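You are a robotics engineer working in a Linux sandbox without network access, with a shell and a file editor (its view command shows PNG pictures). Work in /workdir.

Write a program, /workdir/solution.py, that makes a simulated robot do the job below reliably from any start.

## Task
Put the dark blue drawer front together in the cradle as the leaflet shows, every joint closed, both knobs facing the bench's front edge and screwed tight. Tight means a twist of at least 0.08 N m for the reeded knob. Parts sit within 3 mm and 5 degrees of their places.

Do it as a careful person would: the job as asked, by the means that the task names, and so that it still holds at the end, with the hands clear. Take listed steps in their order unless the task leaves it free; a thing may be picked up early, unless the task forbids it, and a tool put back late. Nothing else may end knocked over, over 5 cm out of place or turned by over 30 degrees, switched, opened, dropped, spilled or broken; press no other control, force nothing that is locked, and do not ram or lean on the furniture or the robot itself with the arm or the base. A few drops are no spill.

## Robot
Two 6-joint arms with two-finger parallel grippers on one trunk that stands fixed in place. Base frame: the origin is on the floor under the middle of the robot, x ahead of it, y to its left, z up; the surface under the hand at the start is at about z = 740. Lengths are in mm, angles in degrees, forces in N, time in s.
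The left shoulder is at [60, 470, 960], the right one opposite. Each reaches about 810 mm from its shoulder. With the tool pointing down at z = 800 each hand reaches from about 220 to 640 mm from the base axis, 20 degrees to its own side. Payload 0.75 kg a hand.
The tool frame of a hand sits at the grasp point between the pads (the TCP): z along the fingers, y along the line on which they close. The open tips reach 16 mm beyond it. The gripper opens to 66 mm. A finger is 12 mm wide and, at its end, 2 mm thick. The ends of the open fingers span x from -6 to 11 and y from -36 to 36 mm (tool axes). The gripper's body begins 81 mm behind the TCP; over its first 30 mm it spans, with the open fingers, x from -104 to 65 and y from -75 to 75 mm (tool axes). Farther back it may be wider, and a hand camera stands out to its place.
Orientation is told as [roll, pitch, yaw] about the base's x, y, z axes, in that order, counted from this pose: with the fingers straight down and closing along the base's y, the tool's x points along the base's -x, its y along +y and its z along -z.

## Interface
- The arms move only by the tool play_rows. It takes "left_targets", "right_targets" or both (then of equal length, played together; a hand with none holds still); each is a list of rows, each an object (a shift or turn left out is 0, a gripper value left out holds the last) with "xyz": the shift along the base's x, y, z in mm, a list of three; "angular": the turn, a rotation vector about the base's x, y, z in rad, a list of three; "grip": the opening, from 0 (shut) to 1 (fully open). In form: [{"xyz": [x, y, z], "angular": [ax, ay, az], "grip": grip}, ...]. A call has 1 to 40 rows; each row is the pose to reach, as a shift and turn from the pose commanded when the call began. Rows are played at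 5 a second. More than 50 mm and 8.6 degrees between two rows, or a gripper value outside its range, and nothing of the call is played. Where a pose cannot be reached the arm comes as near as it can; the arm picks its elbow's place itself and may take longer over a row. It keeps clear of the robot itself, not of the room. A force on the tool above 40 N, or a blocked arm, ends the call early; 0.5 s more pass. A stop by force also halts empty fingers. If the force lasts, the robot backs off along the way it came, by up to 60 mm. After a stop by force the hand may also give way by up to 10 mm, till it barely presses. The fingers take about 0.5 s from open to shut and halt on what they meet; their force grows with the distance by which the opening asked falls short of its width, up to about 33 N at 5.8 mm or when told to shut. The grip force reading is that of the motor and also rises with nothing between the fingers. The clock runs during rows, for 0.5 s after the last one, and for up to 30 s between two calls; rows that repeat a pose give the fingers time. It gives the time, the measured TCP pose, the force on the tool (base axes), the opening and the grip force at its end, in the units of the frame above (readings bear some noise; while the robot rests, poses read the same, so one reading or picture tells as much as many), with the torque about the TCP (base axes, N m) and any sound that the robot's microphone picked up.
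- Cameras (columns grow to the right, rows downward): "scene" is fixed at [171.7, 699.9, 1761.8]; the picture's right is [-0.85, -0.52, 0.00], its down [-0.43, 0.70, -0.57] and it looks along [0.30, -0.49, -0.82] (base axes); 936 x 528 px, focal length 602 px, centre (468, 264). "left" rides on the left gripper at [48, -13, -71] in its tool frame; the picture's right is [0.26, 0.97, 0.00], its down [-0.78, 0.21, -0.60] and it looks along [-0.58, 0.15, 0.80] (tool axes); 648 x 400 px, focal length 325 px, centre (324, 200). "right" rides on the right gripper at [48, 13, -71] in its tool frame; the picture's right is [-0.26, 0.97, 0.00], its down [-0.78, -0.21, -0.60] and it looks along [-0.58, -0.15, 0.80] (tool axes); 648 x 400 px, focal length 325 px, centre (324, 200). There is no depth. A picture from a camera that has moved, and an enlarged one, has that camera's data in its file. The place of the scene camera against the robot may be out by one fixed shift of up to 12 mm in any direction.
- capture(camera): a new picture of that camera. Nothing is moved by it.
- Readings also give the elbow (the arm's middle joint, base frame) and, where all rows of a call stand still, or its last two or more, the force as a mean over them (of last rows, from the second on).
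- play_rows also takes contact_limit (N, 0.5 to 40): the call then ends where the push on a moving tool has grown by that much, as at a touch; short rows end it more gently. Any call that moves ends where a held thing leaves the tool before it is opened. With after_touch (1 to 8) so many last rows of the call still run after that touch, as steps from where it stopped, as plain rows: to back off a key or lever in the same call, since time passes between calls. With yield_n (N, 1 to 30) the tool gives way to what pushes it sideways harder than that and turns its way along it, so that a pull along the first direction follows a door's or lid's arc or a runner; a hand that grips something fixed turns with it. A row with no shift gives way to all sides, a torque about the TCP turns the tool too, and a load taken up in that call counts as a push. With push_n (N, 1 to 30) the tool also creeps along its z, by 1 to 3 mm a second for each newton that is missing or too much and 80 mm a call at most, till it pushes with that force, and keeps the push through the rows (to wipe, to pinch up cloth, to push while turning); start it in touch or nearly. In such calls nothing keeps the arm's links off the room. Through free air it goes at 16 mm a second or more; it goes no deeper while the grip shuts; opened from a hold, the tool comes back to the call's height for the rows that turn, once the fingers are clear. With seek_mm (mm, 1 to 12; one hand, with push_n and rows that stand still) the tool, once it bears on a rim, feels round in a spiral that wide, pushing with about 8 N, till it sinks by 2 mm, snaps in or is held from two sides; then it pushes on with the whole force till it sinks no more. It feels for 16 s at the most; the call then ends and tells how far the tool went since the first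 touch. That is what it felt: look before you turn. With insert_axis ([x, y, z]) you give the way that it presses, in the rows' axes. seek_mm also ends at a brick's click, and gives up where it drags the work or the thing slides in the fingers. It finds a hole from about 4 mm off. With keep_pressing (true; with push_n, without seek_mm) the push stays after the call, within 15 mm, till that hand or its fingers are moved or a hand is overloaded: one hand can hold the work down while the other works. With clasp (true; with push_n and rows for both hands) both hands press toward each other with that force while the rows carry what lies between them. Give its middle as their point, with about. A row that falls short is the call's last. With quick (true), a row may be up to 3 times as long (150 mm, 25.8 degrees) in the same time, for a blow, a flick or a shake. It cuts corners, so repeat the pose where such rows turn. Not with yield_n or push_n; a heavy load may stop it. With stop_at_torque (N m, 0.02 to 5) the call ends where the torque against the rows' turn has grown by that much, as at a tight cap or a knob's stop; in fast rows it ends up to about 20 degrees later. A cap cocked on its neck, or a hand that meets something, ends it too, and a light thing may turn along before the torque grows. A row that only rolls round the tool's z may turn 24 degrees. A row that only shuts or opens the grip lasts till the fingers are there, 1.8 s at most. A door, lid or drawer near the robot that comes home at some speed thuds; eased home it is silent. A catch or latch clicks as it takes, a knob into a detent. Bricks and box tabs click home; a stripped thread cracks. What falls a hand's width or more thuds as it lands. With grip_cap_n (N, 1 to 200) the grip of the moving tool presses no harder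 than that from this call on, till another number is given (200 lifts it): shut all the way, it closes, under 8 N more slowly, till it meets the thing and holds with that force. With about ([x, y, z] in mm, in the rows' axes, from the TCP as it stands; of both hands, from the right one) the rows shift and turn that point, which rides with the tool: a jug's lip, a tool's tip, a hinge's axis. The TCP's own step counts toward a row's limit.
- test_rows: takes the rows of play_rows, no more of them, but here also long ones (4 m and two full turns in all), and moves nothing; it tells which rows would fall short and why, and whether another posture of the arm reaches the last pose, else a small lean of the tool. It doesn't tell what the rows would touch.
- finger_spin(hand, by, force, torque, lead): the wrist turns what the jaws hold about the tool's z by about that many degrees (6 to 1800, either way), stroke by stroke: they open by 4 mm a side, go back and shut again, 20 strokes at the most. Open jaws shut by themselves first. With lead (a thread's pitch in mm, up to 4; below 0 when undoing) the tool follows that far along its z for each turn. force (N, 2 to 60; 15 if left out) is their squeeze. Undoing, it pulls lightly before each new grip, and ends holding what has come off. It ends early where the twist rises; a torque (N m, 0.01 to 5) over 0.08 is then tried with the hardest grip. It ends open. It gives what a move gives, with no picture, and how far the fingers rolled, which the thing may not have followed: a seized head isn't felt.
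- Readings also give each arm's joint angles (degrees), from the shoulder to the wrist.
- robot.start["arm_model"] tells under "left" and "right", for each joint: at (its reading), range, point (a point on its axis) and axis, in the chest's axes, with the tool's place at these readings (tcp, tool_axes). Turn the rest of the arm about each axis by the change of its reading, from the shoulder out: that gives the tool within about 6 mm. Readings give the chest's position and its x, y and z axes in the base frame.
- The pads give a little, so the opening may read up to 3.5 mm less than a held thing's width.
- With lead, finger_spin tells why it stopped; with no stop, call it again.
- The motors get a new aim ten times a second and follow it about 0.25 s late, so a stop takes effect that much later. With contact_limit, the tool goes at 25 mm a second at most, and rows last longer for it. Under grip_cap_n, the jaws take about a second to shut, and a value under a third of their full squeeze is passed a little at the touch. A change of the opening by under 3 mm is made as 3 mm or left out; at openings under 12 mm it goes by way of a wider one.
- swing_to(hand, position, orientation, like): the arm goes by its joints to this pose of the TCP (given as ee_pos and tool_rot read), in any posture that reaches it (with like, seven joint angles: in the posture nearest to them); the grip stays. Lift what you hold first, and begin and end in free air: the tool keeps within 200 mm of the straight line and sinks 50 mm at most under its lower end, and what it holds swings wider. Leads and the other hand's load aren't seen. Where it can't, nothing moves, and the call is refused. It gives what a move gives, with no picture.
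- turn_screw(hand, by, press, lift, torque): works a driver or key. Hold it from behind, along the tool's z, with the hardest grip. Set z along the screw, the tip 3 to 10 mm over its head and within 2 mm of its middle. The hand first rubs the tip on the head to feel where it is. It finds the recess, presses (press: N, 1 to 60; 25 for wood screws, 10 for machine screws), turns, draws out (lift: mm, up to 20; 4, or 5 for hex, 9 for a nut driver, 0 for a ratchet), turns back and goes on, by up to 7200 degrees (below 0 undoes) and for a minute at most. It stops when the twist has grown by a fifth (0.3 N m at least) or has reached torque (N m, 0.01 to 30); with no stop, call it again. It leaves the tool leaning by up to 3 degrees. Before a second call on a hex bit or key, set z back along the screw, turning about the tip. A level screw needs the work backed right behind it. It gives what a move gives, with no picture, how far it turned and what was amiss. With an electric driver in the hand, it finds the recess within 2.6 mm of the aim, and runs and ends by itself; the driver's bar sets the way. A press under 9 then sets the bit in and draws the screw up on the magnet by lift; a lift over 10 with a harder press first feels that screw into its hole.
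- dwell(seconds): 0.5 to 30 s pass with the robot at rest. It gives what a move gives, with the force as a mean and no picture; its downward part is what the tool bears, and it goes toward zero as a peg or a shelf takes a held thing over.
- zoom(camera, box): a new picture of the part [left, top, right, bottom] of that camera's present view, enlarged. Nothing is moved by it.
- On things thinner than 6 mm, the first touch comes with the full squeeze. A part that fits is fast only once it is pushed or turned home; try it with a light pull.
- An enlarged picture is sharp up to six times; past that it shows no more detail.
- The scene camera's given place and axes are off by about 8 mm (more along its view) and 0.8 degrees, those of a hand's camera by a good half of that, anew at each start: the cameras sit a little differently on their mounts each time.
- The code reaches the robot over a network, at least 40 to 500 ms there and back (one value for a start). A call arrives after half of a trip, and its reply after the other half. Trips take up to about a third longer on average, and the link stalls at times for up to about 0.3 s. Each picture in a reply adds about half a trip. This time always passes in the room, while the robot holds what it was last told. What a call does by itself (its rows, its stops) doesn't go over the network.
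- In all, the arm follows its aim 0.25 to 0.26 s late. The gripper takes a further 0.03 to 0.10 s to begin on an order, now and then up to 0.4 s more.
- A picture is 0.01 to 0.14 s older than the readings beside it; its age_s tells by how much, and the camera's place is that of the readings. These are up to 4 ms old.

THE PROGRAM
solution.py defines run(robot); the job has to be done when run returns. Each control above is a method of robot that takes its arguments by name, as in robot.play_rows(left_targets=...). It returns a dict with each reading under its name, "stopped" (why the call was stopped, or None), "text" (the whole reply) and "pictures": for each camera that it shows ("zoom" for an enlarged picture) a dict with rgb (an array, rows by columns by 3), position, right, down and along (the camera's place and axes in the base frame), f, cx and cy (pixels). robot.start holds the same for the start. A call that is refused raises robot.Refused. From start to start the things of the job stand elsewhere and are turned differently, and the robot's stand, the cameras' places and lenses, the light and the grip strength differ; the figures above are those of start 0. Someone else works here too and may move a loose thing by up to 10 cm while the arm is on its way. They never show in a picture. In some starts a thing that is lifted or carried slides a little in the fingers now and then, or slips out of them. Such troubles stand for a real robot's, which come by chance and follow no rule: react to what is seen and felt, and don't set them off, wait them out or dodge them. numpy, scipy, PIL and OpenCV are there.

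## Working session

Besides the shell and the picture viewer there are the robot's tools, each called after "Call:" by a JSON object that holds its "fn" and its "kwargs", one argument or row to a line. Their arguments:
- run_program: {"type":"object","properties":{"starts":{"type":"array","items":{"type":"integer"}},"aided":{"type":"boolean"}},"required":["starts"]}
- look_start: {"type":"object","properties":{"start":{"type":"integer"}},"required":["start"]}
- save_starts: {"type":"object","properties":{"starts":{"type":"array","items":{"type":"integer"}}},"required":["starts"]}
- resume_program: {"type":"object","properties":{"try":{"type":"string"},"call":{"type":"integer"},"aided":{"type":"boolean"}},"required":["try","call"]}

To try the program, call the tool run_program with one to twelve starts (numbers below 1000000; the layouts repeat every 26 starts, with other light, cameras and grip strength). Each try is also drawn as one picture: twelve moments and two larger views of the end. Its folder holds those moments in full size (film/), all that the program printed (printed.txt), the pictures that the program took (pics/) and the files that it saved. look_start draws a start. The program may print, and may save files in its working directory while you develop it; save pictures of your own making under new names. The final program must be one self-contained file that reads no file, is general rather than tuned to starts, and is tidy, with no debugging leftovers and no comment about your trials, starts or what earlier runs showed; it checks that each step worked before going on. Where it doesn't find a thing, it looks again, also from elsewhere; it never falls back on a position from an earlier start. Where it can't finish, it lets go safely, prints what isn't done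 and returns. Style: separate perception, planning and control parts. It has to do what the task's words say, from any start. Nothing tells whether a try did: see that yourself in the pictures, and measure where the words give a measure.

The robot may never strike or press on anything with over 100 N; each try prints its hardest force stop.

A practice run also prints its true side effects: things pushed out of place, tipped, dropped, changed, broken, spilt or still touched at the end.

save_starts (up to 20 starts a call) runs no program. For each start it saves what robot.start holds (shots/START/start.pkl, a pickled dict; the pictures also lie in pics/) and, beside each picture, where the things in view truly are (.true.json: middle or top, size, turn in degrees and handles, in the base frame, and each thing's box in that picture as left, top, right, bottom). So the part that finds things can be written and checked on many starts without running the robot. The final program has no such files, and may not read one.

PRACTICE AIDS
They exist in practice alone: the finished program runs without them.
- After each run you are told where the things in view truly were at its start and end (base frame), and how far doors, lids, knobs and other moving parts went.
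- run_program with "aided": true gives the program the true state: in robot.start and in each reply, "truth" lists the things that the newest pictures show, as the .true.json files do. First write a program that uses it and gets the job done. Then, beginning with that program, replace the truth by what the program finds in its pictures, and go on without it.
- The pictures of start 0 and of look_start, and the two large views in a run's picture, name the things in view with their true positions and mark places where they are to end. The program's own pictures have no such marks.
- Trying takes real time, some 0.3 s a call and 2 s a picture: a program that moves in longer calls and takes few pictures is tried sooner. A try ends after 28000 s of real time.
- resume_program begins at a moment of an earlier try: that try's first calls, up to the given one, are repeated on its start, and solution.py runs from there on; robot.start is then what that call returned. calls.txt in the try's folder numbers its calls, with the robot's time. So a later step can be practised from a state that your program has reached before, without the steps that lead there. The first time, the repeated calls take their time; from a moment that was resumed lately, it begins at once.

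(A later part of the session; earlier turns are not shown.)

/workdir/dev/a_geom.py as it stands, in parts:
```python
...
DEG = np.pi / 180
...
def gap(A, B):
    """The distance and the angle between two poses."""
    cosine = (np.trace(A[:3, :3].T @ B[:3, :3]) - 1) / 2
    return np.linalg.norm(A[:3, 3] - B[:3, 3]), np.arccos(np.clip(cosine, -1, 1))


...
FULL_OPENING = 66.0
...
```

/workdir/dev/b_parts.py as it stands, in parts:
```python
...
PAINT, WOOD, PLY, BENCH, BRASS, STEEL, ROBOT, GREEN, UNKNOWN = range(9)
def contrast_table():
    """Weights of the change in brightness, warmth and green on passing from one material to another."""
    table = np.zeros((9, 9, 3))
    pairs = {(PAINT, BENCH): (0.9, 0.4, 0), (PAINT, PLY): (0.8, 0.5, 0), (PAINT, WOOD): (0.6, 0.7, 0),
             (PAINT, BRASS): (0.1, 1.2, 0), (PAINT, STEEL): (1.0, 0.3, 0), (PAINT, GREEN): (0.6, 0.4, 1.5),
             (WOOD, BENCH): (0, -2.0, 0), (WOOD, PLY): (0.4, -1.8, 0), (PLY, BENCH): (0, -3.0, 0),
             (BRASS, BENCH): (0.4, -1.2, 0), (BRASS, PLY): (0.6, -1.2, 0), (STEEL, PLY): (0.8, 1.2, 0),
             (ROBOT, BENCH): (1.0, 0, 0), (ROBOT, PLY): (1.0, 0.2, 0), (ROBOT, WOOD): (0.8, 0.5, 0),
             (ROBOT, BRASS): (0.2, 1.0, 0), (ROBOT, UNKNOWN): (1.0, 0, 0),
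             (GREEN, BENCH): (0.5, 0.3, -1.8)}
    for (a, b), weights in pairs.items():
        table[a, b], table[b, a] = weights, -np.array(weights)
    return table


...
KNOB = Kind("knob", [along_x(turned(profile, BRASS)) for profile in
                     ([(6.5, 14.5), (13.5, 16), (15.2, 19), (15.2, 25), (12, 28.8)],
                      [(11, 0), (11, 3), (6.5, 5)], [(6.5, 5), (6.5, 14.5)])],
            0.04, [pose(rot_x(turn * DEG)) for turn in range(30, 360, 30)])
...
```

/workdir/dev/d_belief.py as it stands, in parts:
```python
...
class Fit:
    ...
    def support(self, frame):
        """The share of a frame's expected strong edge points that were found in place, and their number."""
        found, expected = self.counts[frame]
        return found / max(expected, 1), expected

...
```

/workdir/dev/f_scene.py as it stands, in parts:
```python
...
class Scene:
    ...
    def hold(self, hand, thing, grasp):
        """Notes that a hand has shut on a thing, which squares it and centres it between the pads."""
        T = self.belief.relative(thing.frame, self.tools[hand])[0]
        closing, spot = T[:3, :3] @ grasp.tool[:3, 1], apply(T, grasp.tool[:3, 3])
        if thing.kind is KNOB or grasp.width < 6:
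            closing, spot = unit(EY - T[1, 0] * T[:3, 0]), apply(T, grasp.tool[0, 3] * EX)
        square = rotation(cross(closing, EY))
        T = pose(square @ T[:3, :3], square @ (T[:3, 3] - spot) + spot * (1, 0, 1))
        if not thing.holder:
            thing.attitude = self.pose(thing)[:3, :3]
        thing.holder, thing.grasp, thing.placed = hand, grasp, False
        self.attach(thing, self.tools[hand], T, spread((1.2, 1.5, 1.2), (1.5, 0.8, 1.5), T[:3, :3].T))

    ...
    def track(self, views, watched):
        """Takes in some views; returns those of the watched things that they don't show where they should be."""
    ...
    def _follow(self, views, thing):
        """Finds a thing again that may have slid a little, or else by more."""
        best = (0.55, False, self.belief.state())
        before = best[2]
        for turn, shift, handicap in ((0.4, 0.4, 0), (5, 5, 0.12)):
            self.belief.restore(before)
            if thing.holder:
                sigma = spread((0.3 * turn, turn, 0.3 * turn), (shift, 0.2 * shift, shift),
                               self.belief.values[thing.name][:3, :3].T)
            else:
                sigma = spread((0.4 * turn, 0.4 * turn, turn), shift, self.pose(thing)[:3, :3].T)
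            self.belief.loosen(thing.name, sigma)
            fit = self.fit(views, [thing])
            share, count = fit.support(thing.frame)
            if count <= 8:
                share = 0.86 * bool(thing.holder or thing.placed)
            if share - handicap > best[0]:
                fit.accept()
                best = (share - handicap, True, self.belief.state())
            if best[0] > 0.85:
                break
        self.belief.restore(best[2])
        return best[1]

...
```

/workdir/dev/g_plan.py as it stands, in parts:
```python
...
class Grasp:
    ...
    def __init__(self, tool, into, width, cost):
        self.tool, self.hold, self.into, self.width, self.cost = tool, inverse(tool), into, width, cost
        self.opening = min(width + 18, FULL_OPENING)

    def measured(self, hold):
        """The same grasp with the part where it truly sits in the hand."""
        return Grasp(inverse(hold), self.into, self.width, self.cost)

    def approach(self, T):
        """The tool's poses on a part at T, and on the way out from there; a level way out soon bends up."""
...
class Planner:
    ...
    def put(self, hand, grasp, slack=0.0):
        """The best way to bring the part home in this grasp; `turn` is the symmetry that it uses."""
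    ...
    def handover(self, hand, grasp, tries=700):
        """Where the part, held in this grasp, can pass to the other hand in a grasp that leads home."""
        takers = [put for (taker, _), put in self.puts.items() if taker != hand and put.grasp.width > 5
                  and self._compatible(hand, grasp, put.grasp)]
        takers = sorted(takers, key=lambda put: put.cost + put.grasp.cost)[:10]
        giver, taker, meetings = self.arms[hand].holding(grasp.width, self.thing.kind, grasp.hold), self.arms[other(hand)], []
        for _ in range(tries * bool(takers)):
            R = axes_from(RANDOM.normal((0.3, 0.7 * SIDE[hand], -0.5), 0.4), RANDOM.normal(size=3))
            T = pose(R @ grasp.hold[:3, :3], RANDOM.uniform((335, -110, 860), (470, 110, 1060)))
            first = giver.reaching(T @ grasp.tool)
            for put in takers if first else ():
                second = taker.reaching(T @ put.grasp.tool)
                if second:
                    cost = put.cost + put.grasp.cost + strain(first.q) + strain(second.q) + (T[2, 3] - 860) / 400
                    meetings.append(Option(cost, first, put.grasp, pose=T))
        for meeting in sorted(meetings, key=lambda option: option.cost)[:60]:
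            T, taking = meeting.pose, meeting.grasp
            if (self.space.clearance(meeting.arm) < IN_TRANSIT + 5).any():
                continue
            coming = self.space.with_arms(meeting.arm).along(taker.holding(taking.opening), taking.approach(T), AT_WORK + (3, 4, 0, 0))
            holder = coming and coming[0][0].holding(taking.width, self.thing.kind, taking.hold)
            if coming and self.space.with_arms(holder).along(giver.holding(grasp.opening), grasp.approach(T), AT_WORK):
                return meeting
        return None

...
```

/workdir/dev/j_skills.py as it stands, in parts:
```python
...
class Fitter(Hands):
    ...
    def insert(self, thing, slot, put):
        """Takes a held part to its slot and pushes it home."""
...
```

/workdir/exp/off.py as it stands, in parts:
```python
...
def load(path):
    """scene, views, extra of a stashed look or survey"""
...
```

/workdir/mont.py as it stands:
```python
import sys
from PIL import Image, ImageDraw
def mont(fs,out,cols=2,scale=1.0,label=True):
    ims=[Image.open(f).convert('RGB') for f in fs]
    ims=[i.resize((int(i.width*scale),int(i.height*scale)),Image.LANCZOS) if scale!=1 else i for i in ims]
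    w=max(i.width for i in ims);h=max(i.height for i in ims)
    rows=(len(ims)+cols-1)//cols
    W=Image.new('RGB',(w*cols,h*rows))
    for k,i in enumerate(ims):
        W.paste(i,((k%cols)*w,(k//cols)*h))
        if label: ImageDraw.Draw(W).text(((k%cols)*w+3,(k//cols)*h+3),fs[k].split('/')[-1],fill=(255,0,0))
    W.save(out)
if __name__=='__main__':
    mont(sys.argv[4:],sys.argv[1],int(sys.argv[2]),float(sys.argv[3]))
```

```bash
cd /workdir; ls -la --time-style=full-iso runs/012_start{3,5,7,8}/{solution.py,log.txt} | awk '{print $7,$9}'; grep -v checkpoint runs/012_start8/log.txt | sed -n '1,16p' | cut -c1-220; grep -n "panel 42" runs/012_start8/log.txt | cut -c1-160 | head -30; cat exp/l1.py exp/s1.py
```

```text
13:19:56.108046612 runs/012_start3/log.txt
11:39:54.006205765 runs/012_start3/solution.py
12:21:44.845457167 runs/012_start5/log.txt
11:39:49.717701110 runs/012_start5/solution.py
12:26:24.618908619 runs/012_start7/log.txt
11:39:54.144041996 runs/012_start7/solution.py
12:05:41.807594979 runs/012_start8/log.txt
11:39:53.964004907 runs/012_start8/solution.py
[11 10] survey tied 8 of 8 pa8[ 364 -360  759] mu10[328 250 751] mu17[456 282 749] mu24[586 269 750] kn29[316 358 740] kn32[ 445 -564  740] ra34[324 -73 751] ra39[387 -28 762] pa42[569 -49 750] cr46[471 -57 740] [] 6s
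[13 20]     look rail 34 d0.3/0.1 202/213 89/89   ERR [-1.6  2.5  0.3]
[15 24]     look upright 10 d2.2/0.2 77/78 61/64   ERR [-3.7  2.5  0.4]
[17 30]     look upright 17 d1.6/0.3 93/107 50/53   ERR [-4.4  3.2 -0.1]
[17 30] PICK panel 42 right w5 at[-23.  -2.  -1.] z[0.9 0.4 0.2] x[ 0.5 -0.8 -0.3] cost 7.1 q [39. 54. 53.  3. 49.  1.] None
[19 35]     look panel 42 d0.3/0.2 25/27 62/62   ERR [-2.7  3.5 -0.7]
[21 36]     look panel 42 d0.4/0.2 10/10 60/60   ERR [-2.4  3.8 -0.5]
[26 42]     look panel 42 d0.3/0.2 20/23 59/60   ERR [-2.9  3.1 -0.2]
[26 42]   held w5 at[-24.  -1.  -1.] z[0.9 0.4 0.2] x[ 0.5 -0.8 -0.3] width 3.4
[26 42] LAY panel 42 [ 548.3 -516.6  744. ] cost 0.3
[28 48]     look panel 42 d4.4/4.7 6/6 12/58 58/58   ERR [-0.8  3.  -0.6]
[30 49]     look panel 42 d0.1/0.1 9/22 57/57   ERR [-1.7  2.9 -1.3]
[35 55]     look panel 42 d0.4/0.5 15/36 61/61   ERR [-1.6  3.4 -0.8]
[35 55] PICK rail 39 right w20 at[ 0. -4. 12.] z[ 0.   0.3 -1. ] x[0.  1.  0.3] cost 0.4 q [ 50.  38.  81.  12.  50. 136.] bottom rail
[37 60]     look rail 39 d0.2/0.0 114/115 47/47   ERR [-4.1  2.8  0.5]
[39 61]     look rail 39 d1.1/0.8 86/86 93/93   ERR [-4.2  2.7 -0.5]
5:[17 30] PICK panel 42 right w5 at[-23.  -2.  -1.] z[0.9 0.4 0.2] x[ 0.5 -0.8 -0.3] cost 7.1 q [39. 54. 53.  3. 49.  1.] None
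6:[19 35]     look panel 42 d0.3/0.2 25/27 62/62   ERR [-2.7  3.5 -0.7]
7:[21 36]     look panel 42 d0.4/0.2 10/10 60/60   ERR [-2.4  3.8 -0.5]
8:[26 42]     look panel 42 d0.3/0.2 20/23 59/60   ERR [-2.9  3.1 -0.2]
10:[26 42] LAY panel 42 [ 548.3 -516.6  744. ] cost 0.3
11:[28 48]     look panel 42 d4.4/4.7 6/6 12/58 58/58   ERR [-0.8  3.  -0.6]
12:[30 49]     look panel 42 d0.1/0.1 9/22 57/57   ERR [-1.7  2.9 -1.3]
13:[35 55]     look panel 42 d0.4/0.5 15/36 61/61   ERR [-1.6  3.4 -0.8]
105:[186 278] PICK panel 42 right w5 at[-21.   2.   6.] z[ 1.  -0.1 -0.2] x[-0.3 -0.4 -0.9] cost 0.1 q [-13.  36.  88.  18.  55.  91.] right panel
106:[189 291]     look panel 42 d0.9/0.1 0/0 54/54   ERR [ 2.5 -0.4 -1.7]
107:[191 292]     look panel 42 d0.2/0.1 0/0 60/61   ERR [ 2.4 -0.2 -1.7]
108:[196 297]     look panel 42 d0.2/0.3 0/0 59/59   ERR [ 3.1 -0.4 -1.5]
111:[199 313]     look panel 42 d0.5/0.0 0/0 0/0   ERR [0.7 0.7 1.5]
112:[203 320]     look panel 42 d0.3/1.1 38/46 0/0   ERR [-0.6  0.1  0.9]
114:[206 321]     look panel 42 d0.3/0.7 39/46 0/0   ERR [-0.3 -0.1  1.8]
120:[211 325]     look panel 42 d0.8/0.1 70/98 0/0   ERR [-1.4  0.3  1.6]
122:[215 327]     look panel 42 d0.4/0.1 67/99 0/2   ERR [-1.4  0.3  1.2]
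import sys; sys.path.insert(0,'/workdir/exp')
from off import *
S,V,W=load(sys.argv[1])
old=Scene.fit
def fit(self,views,things,sweep=True):
    f=old(self,views,things,sweep); print([ (t.name,)+tuple(np.round(f.support(t.frame),2)) for t in things if f.support(t.frame)[1]],'surprise %.1f'%f.surprise()); return f
Scene.fit=fit
print(S.track(V,W))
ims=[]
for v in V:
    f=Fit(S.belief,[v.with_bodies(S.bodies())],[t.frame for t in S.things]); f._sample()
    for e in f.edges: e.search(4,9)
    ims.append(overlay_k(v.picture.rgb,f.edges,k=1.5 if v.picture.rgb.shape[1]<700 else 1,gam=0.55))
sheet(ims,2)
import sys; sys.path.insert(0,'/workdir/exp')
from off import *
S,V,_=load(sys.argv[1]); s=int(sys.argv[1].split('start')[1].split('/')[0])
old=Scene._try
def tr(self,views,family,kind,T):
    r=old(self,views,family,kind,T); print('  try',len(views),family,T[:3,3].round(),'->',r[2][:3,3].round(),'%.2f'%r[0]); return r
if len(sys.argv)>2: Scene._try=tr
t0=time.time(); tied=S.survey(V); print(len(tied),len(V),'%.1fs'%(time.time()-t0),compare(S,s),S.missing())
f=S.fit(tied,S.things,False); print([(t.name,'%.2f/%d'%f.support(t.frame)) for t in S.things])
sheet([draw(S,[v]) for v in V],3)
```

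```bash
cd /workdir; cd runs/012_start8; ls look00[12]* look018* look019* | grep jpg | tr '\n' ' '; cd ../..; python3 mont.py /tmp/a.png 3 0.75 $(ls runs/012_start8/look00[12]*.jpg runs/012_start8/look003[0-4].jpg runs/012_start8/look01{8[6-9],9[0-6]}.jpg 2>/dev/null | tail -12)
```

```text
look0013.jpg look0015.jpg look0017.jpg look0019.jpg look0021.jpg look0026.jpg look0028.jpg look0185.jpg look0189.jpg look0191.jpg look0196.jpg look0199.jpg 
```

View /tmp/a.png

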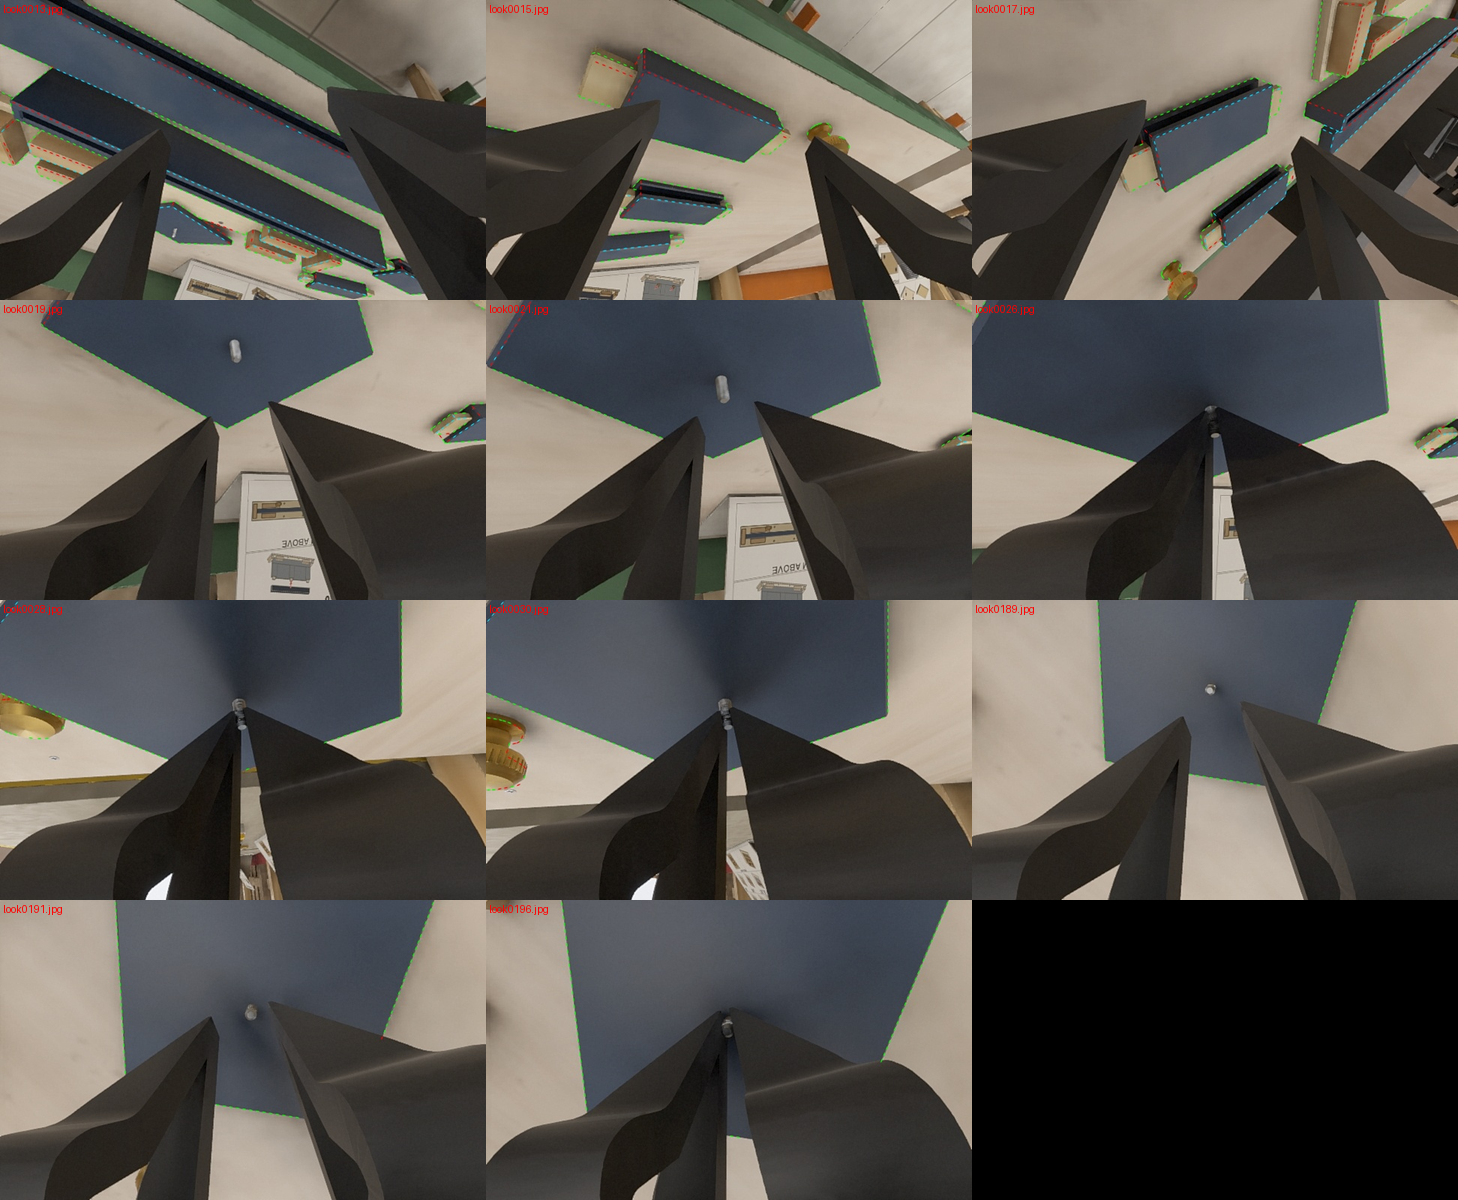

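```bash
cd /workdir; grep -v checkpoint runs/012_start8/log.txt | sed -n '/^\[196/,$p' | cut -c1-200; python3 mont.py /tmp/a.png 2 0.7 $(ls runs/012_start8/look0{199,20?,21?,22?}.jpg 2>/dev/null | head -6)
```

```text
[196 297]     look panel 42 d0.2/0.3 0/0 59/59   ERR [ 3.1 -0.4 -1.5]
[196 297]   held w5 at[-20.   2.   6.] z[ 1.  -0.1 -0.2] x[-0.3 -0.4 -0.9] width 3.4
[196 297] INSERT right panel right cost 0.1 q [ 62.  18. 105. -91.  64.  98.]
[199 313]     look panel 42 d0.5/0.0 0/0 0/0   ERR [0.7 0.7 1.5]
[203 320]     look panel 42 d0.3/1.1 38/46 0/0   ERR [-0.6  0.1  0.9]
[203 320]     lift 136.5..138.2 aside 3.9 [ -2.1  -0.2 137.3] rot [-0.7  1.1 -0.6] F [0. 0. 2.]
[206 321]     look panel 42 d0.3/0.7 39/46 0/0   ERR [-0.3 -0.1  1.8]
[206 321]     lift 131.8..132.6 aside 1.0 [  0.2  -0.4 132.2] rot [-0.3  0.9 -0. ] F [0. 3. 3.]
[206 321]     lift 131.8..132.6 aside 1.0 [  0.2  -0.4 132.2] rot [-0.3  0.9 -0. ] F [0. 3. 3.]
[207 323]     lift 122.0..122.3 aside 0.9 [  0.3   0.1 122.1] rot [-0.2  0.1  0.6] F [1. 1. 4.]
[208 324]     lift 116.2..117.1 aside 2.6 [  0.5   1.7 116.6] rot [ 0.4 -0.3  0.7] F [-3. -7.  2.]
[209 325]     lift 114.4..114.6 aside 1.4 [ -0.5   0.9 114.5] rot [-0.  -0.4  0.8] F [1. 3. 4.]
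[211 325]     look panel 42 d0.8/0.1 70/98 0/0   ERR [-1.4  0.3  1.6]
[211 325]     lift 115.1..115.2 aside 1.9 [ -1.1   1.1 115.1] rot [ 0.1 -0.3  0.7] F [1. 3. 4.]
[215 327]     look panel 42 d0.4/0.1 67/99 0/2   ERR [-1.4  0.3  1.2]
[215 327]     lift 112.5..112.9 aside 0.2 [  0.1   0.  112.7] rot [-0.2  0.2  0. ] F [-5. -9.  1.]
[215 327]     lift 112.5..112.9 aside 0.2 [  0.1   0.  112.7] rot [-0.2  0.2  0. ] F [-5. -9.  1.]
[216 329]     lift 104.8..105.0 aside 1.4 [ -0.9  -0.7 104.9] rot [ 0.1  0.1 -0.3] F [1. 2. 3.]
[217 330]     lift 96.6..96.8 aside 0.8 [-0.5 -0.1 96.7] rot [ 0.1  0.  -0.2] F [0. 3. 4.]
[218 331]     lift 82.4..82.6 aside 2.2 [-1.1  1.6 82.5] rot [0.1 0.1 0.3] F [2. 4. 4.]
[219 333]     lift 66.6..66.8 aside 2.1 [-1.   1.2 66.7] rot [0.1 0.2 0.3] F [0. 2. 4.]
[220 334]     lift 51.8..52.6 aside 1.1 [-0.7 -0.1 52.2] rot [ 0.3  0.2 -0.1] F [-5. -8.  3.]
[221 336]     lift 37.5..37.8 aside 1.0 [-0.3 -0.5 37.7] rot [ 0.1  0.3 -0.3] F [-5. -8.  5.]
[222 337]     lift 22.3..22.8 aside 1.3 [-0.5 -0.7 22.6] rot [ 0.2  0.3 -0.4] F [-4. -8.  5.]
[223 338]     lift 7.2..8.0 aside 1.4 [-0.4  0.8  7.6] rot [ 0.4  0.1 -0. ] F [-6. -8.  5.]
[224 340]     lift 4.8..6.3 aside 1.6 [-0.4  0.8  5.6] rot [ 0.7 -0.1 -0.3] F [-3.  1. 15.]
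[225 341]     lift 4.5..6.2 aside 1.6 [-0.2  0.7  5.3] rot [ 0.8 -0.4 -0.3] F [ 0.  6. 12.]
[226 342] SETBACK the panel isn't where it should be ['advance', 'deliver', 'insert', 'push_in', 'press', 'follow']
```

View /tmp/a.png

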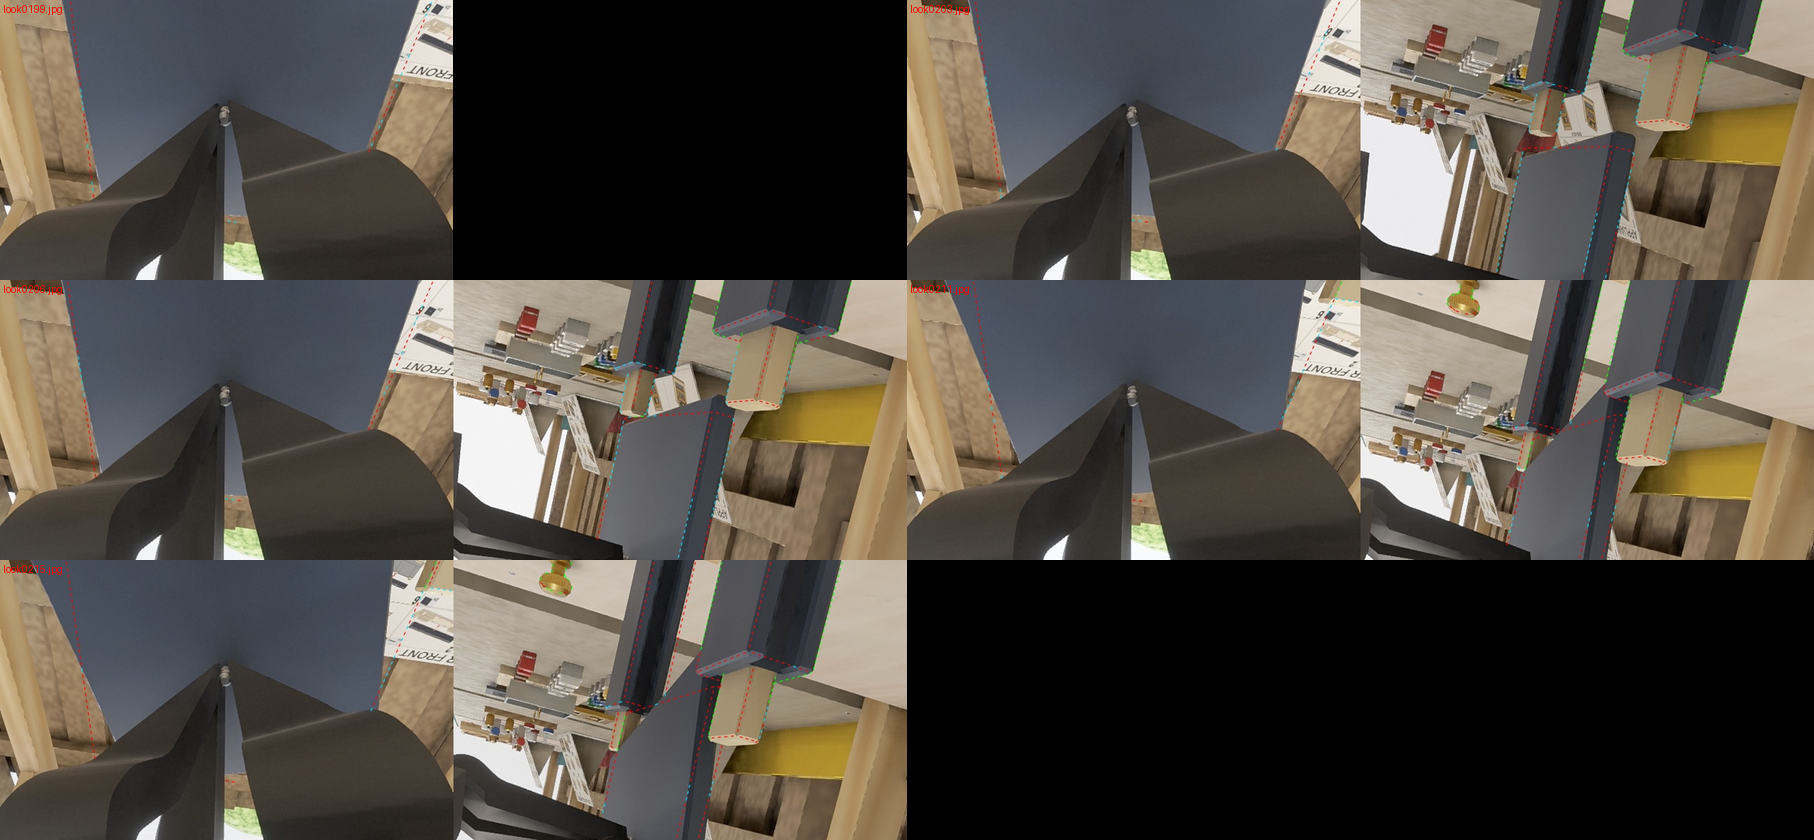

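```bash
cd /workdir; cat > exp/l2.py <<'E'
import sys; sys.path.insert(0,'/workdir/exp')
from off import *
import __main__
thr=float(os.environ.get('THR',0.75))
for d in sys.argv[1:]:
    n=0; tot=[]
    for f in sorted(glob.glob(d+'/look*.pkl')) if os.path.isdir(d) else [d]:
        if int(f[-8:-4])>int(os.environ.get('MAX',9999)): break
        S,V,W=load(f); before={t:S.belief.values[t.name] for t in W}
        lost=S.track(V,W); n+=1
        for t in W:
            fit=S.fit(V,[t],False); sh,c=fit.support(t.frame); g=gap(before[t],S.belief.values[t.name]); tot.append(sh if c>8 else np.nan)
            if lost or (c>8 and sh<thr) or g[0]>3 or g[1]>3*DEG: print(f[-20:-4],t.name,'held' if t.holder else 'placed' if t.placed else 'loose','LOST'*bool(lost),'%.2f/%d d%.1f/%.1f'%(sh,c,g[0],g[1]/DEG),flush=True)
    print(d,n,'mean %.3f'%np.nanmean(tot),'few',np.isnan(tot).sum())
E
export MAX=330; (python3 exp/l2.py runs/012_start8 runs/012_start3 > /tmp/o1 &  python3 exp/l2.py runs/012_start5 runs/012_start7 > /tmp/o2; wait); cat /tmp/o1 /tmp/o2
```

```text
_start8/look0028 panel 42 held  0.97/64 d4.1/4.7
_start8/look0045 rail 39 held  1.00/73 d3.6/0.6
_start8/look0169 upright 17 held  1.00/18 d4.8/0.9
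runs/012_start8 53 mean 0.961 few 6
_start3/look0076 upright 24 held  0.88/57 d6.3/3.2
_start3/look0121 upright 43 held  0.84/45 d2.5/3.6
_start3/look0129 upright 43 held  0.71/76 d0.8/0.2
_start3/look0152 upright 41 held  0.86/21 d2.8/3.9
_start3/look0220 panel 17 held  1.00/27 d5.6/1.4
_start3/look0324 knob 45 loose  0.77/26 d0.5/3.4
_start3/look0326 knob 45 loose  0.94/33 d2.7/4.3
runs/012_start3 82 mean 0.947 few 1
_start5/look0048 rail 30 held  1.00/74 d3.3/3.1
_start5/look0152 upright 14 held  0.67/12 d0.5/0.1
_start5/look0303 knob 43 loose  0.72/29 d0.1/0.5
_start5/look0309 knob 43 held  0.69/36 d3.3/2.3
_start5/look0311 knob 43 held  0.83/36 d1.8/5.1
_start5/look0327 knob 43 held  0.92/36 d1.8/4.2
_start5/look0330 knob 43 held  0.62/32 d4.8/1.8
runs/012_start5 82 mean 0.941 few 8
_start7/look0015 upright 29 loose LOST 0.02/49 d0.8/0.1
_start7/look0067 upright 12 loose  0.75/75 d0.4/0.2
_start7/look0069 upright 12 loose  0.70/83 d0.3/0.1
_start7/look0166 panel 8 loose  0.97/74 d5.7/0.2
_start7/look0296 knob 16 loose  0.97/29 d3.4/5.7
_start7/look0307 knob 16 held  0.72/29 d4.8/1.2
_start7/look0312 knob 16 held  0.72/50 d1.4/0.5
runs/012_start7 72 mean 0.919 few 5
```

```bash
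cd /workdir; python3 - <<'E'
import sys; sys.path.insert(0,'/workdir/exp'); from ed import *
sub('b_parts.py','(PAINT, GREEN): (0.6, 0.4, 1.5),\n','(PAINT, GREEN): (0.6, 0.4, 1.5),\n             (PAINT, UNKNOWN): (0.5, 0.9, 0),')
sub('b_parts.py',' (PAINT, UNKNOWN): (0.5, 0.9, 0),             (WOOD',' (PAINT, UNKNOWN): (0.5, 0.9, 0), (WOOD')
sub('f_scene.py','''                               self.belief.values[thing.name][:3, :3].T)
            else:''','''                               self.belief.values[thing.name][:3, :3].T)
                sigma = np.c_[sigma, 2 * turn * DEG * thing.grasp.swivels * np.eye(6)[0]]
            else:''')
sub('f_scene.py','if thing.kind is KNOB or grasp.width < 6:','if thing.kind is KNOB or grasp.swivels:')
sub('g_plan.py','''        self.opening = min(width + 18, FULL_OPENING)
''','''        self.opening = min(width + 18, FULL_OPENING)

    @property
    def swivels(self):
        """Whether this is a hold on a panel's stud, round which the panel turns easily."""
        return self.width < 6
''')
sub('g_plan.py','if taker != hand and put.grasp.width > 5','if taker != hand and not put.grasp.swivels')
E
export MAX=330; (python3 exp/l2.py runs/012_start8 runs/012_start3 > /tmp/o1 &  python3 exp/l2.py runs/012_start5 runs/012_start7 > /tmp/o2; wait); cat /tmp/o1 /tmp/o2
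```

```text
_start8/look0028 panel 42 held  0.97/64 d4.3/4.7
_start8/look0045 rail 39 held  1.00/73 d3.6/0.6
_start8/look0169 upright 17 held  1.00/74 d4.7/1.3
_start8/look0199 panel 42 held  1.00/60 d1.4/4.4
_start8/look0203 panel 42 held  0.93/120 d1.5/4.5
_start8/look0206 panel 42 held  0.98/123 d2.1/4.0
_start8/look0211 panel 42 held  1.00/95 d2.2/14.8
_start8/look0215 panel 42 held  0.96/93 d3.6/17.9
runs/012_start8 53 mean 0.963 few 0
_start3/look0076 upright 24 held  0.88/57 d6.3/3.2
_start3/look0121 upright 43 held  0.84/45 d2.5/3.6
_start3/look0129 upright 43 held  0.75/99 d0.8/0.2
_start3/look0148 upright 41 held  1.00/64 d3.7/4.0
_start3/look0152 upright 41 held  0.96/104 d2.3/3.5
_start3/look0220 panel 17 held  0.88/64 d5.1/2.1
_start3/look0324 knob 45 loose  0.77/26 d0.5/3.4
_start3/look0326 knob 45 loose  0.94/33 d2.7/4.3
runs/012_start3 82 mean 0.932 few 0
_start5/look0048 rail 30 held  0.92/93 d3.3/3.1
_start5/look0303 knob 43 loose  0.72/29 d0.1/0.5
_start5/look0309 knob 43 held  0.69/36 d3.3/2.3
_start5/look0311 knob 43 held  0.83/36 d1.8/5.1
_start5/look0327 knob 43 held  0.92/36 d1.8/4.2
_start5/look0330 knob 43 held  0.62/32 d4.8/1.8
runs/012_start5 82 mean 0.948 few 0
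_start7/look0015 upright 29 loose LOST 0.02/49 d0.8/0.1
_start7/look0067 upright 12 loose  0.75/75 d0.4/0.2
_start7/look0069 upright 12 loose  0.70/83 d0.3/0.1
_start7/look0146 upright 31 held  0.97/63 d3.8/2.0
_start7/look0166 panel 8 loose  0.97/74 d5.7/0.2
_start7/look0213 panel 27 held  1.00/73 d1.4/3.1
_start7/look0296 knob 16 loose  0.97/29 d3.4/5.7
_start7/look0307 knob 16 held  0.77/26 d4.5/1.4
_start7/look0312 knob 16 held  0.70/50 d1.4/0.4
runs/012_start7 72 mean 0.920 few 0
```

```bash
cd /workdir; grep -v checkpoint runs/012_start8/log.txt | sed -n '/^\[43 /,/^\[63/p' | cut -c1-200; for s in 3 5 7 8; do grep 'lift.*F $' runs/012_start$s/log.txt | cut -c1-100; done
```

```text
[43 66]     look rail 39 d1.3/1.9 68/69 61/62   ERR [-5.4  2.2 -1.6]
[43 66]   held w20 at[ 1. -2. 12.] z[ 0.   0.3 -1. ] x[-0.   1.   0.3] width 19.4
[43 66] INSERT bottom rail right cost 0.2 q [ 41.  44.  64.  12.  60. 126.]
[45 68]     look rail 39 d3.6/0.6 66/67 54/72 73/73   ERR [-4.8  1.3 -1.2]
[50 80]     look rail 39 d2.4/0.3 237/248 97/109   ERR [-3.4  4.2  0.2]
[50 80]     lift 30.5..33.0 aside 4.2 [-2.2  2.3 31.7] rot [-0.4  0.5  0.4] F [-1. -1.  1.]
[53 81]     look rail 39 d0.4/0.3 203/219 85/96   ERR [-3.3  5.2 -0.1]
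[53 81]     lift 26.0..26.9 aside 0.7 [-0.1  0.5 26.5] rot [ 0.1  0.3 -0.1] F [3. 3. 3.]
[53 81]     lift 26.0..26.9 aside 0.7 [-0.1  0.5 26.5] rot [ 0.1  0.3 -0.1] F [3. 3. 3.]
[54 82]     lift 18.5..20.2 aside 1.2 [ 0.   1.  19.3] rot [ 0.3  0.1 -0.1] F [3. 3. 4.]
[55 83]     lift 17.0..19.3 aside 2.0 [-0.4  1.8 18.1] rot [ 0.4 -0.  -0. ] F [ 0. -3. 16.]
[56 85]     lift 7.6..9.7 aside 1.9 [-1.7  0.2  8.6] rot [-0.3 -0.   0.1] F [ 7. 10.  5.]
[57 86]     lift -0.9..1.1 aside 1.3 [-0.9 -0.2  0.1] rot [-0.3 -0.   0.1] F [ 5.  7. 11.]
[62 90]     look rail 39 d1.2/1.1 238/250 67/76   ERR [-2.9  5.4  1.5]
[62 90]     lift -1.2..3.3 aside 0.8 [ 0.4 -0.3  1. ] rot [-0.7  0.8  0.1] F 
[62 90] SETBACK the bottom rail isn't home ['advance', 'deliver', 'insert', 'check_home']
[63 91] PICK upright 24 left w45 at[-8.  0. -6.] z[1.  0.  0.3] x[-0.3  0.   1. ] cost 0.4 q [ 15.  45.  71.  15.  57. 113.] left stile
[63 116]     lift -1.6..-0.1 aside 1.4 [-0.6  1.2 -0.8] rot [ 0.2 -0.5 -0. ] F 
[91 160]     lift -0.2..-0.1 aside 1.0 [ 1.  -1.  -0.1] rot [0.  0.5 0.2] F 
[137 237]     lift 0.4..0.6 aside 2.2 [ 0.3 -1.6  0.5] rot [-0.1  1.3 -0.2] F 
[164 282]     lift -2.2..-1.8 aside 0.7 [ 0.9 -0.2 -2. ] rot [0.8 0.7 0. ] F 
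[207 349]     lift -1.1..1.0 aside 1.8 [ 0.7 -0.7 -0. ] rot [ 0.9  0.8 -1.5] F 
[279 439]     lift -2.3..-2.1 aside 0.6 [ 0.9  0.6 -2.2] rot [ 0.  1. -0.] F 
[321 501]     lift -0.4..-0.0 aside 1.5 [ 1.4 -0.5 -0.2] rot [-0.   0.5 -0. ] F 
[61 92]     lift -0.7..-0.3 aside 0.3 [-0.2  0.3 -0.5] rot [ 0.  -0.6  0. ] F 
[87 134]     lift 0.1..0.1 aside 0.9 [ 1.2 -0.2  0.1] rot [0.  0.3 0.4] F 
[133 224]     lift 0.1..0.4 aside 1.1 [ 0.  -0.7  0.3] rot [0.4 0.9 0.2] F 
[163 270]     lift 0.1..0.1 aside 0.3 [ 0.4 -0.3  0.1] rot [0.  0.3 0.3] F 
[200 325]     lift -1.1..-0.9 aside 0.6 [ 0.1  0.5 -1. ] rot [ 0.1  0.1 -0.1] F 
[251 385]     lift -0.7..-0.6 aside 0.8 [ 0.8  0.4 -0.7] rot [0.  0.2 0. ] F 
[300 464]     lift 0.3..1.4 aside 1.7 [ 1.5 -0.2  0.9] rot [ 0.2 -0.   0. ] F 
[64 102]     lift -0.5..1.1 aside 0.9 [-0.2  0.7  0.3] rot [-0.2  0.3  0.1] F 
[92 149]     lift -0.3..-0.3 aside 0.6 [ 0.2  0.1 -0.3] rot [ 0.1 -0.2  0.4] F 
[135 227]     lift -0.4..-0.0 aside 1.0 [ 0.3 -0.9 -0.2] rot [0.5 0.9 0.4] F 
[161 276]     lift 0.6..0.6 aside 0.6 [-0.1 -0.5  0.6] rot [-0.   0.1  0.3] F 
[203 350]     lift -1.2..-0.9 aside 0.6 [-0.  -0.6 -1.1] rot [ 0.1 -0.1  0.2] F 
[248 428]     lift -0.8..-0.7 aside 0.9 [-0.4 -0.5 -0.8] rot [-0.  -0.8 -0.3] F 
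[293 523]     lift -0.3..0.4 aside 0.8 [ 0.5 -0.   0. ] rot [-0.1  0.1 -0.1] F 
[62 90]     lift -1.2..3.3 aside 0.8 [ 0.4 -0.3  1. ] rot [-0.7  0.8  0.1] F 
[114 174]     lift -0.7..-0.6 aside 0.5 [ 0.4  0.6 -0.7] rot [-0.1  0.4  0.4] F 
[158 236]     lift 0.1..0.4 aside 0.4 [ 1.  -0.3  0.2] rot [ 0.3  1.  -0.3] F 
[185 277]     lift 0.3..0.3 aside 0.3 [ 0.8 -0.2  0.3] rot [-0.   0.5  0.3] F 
```

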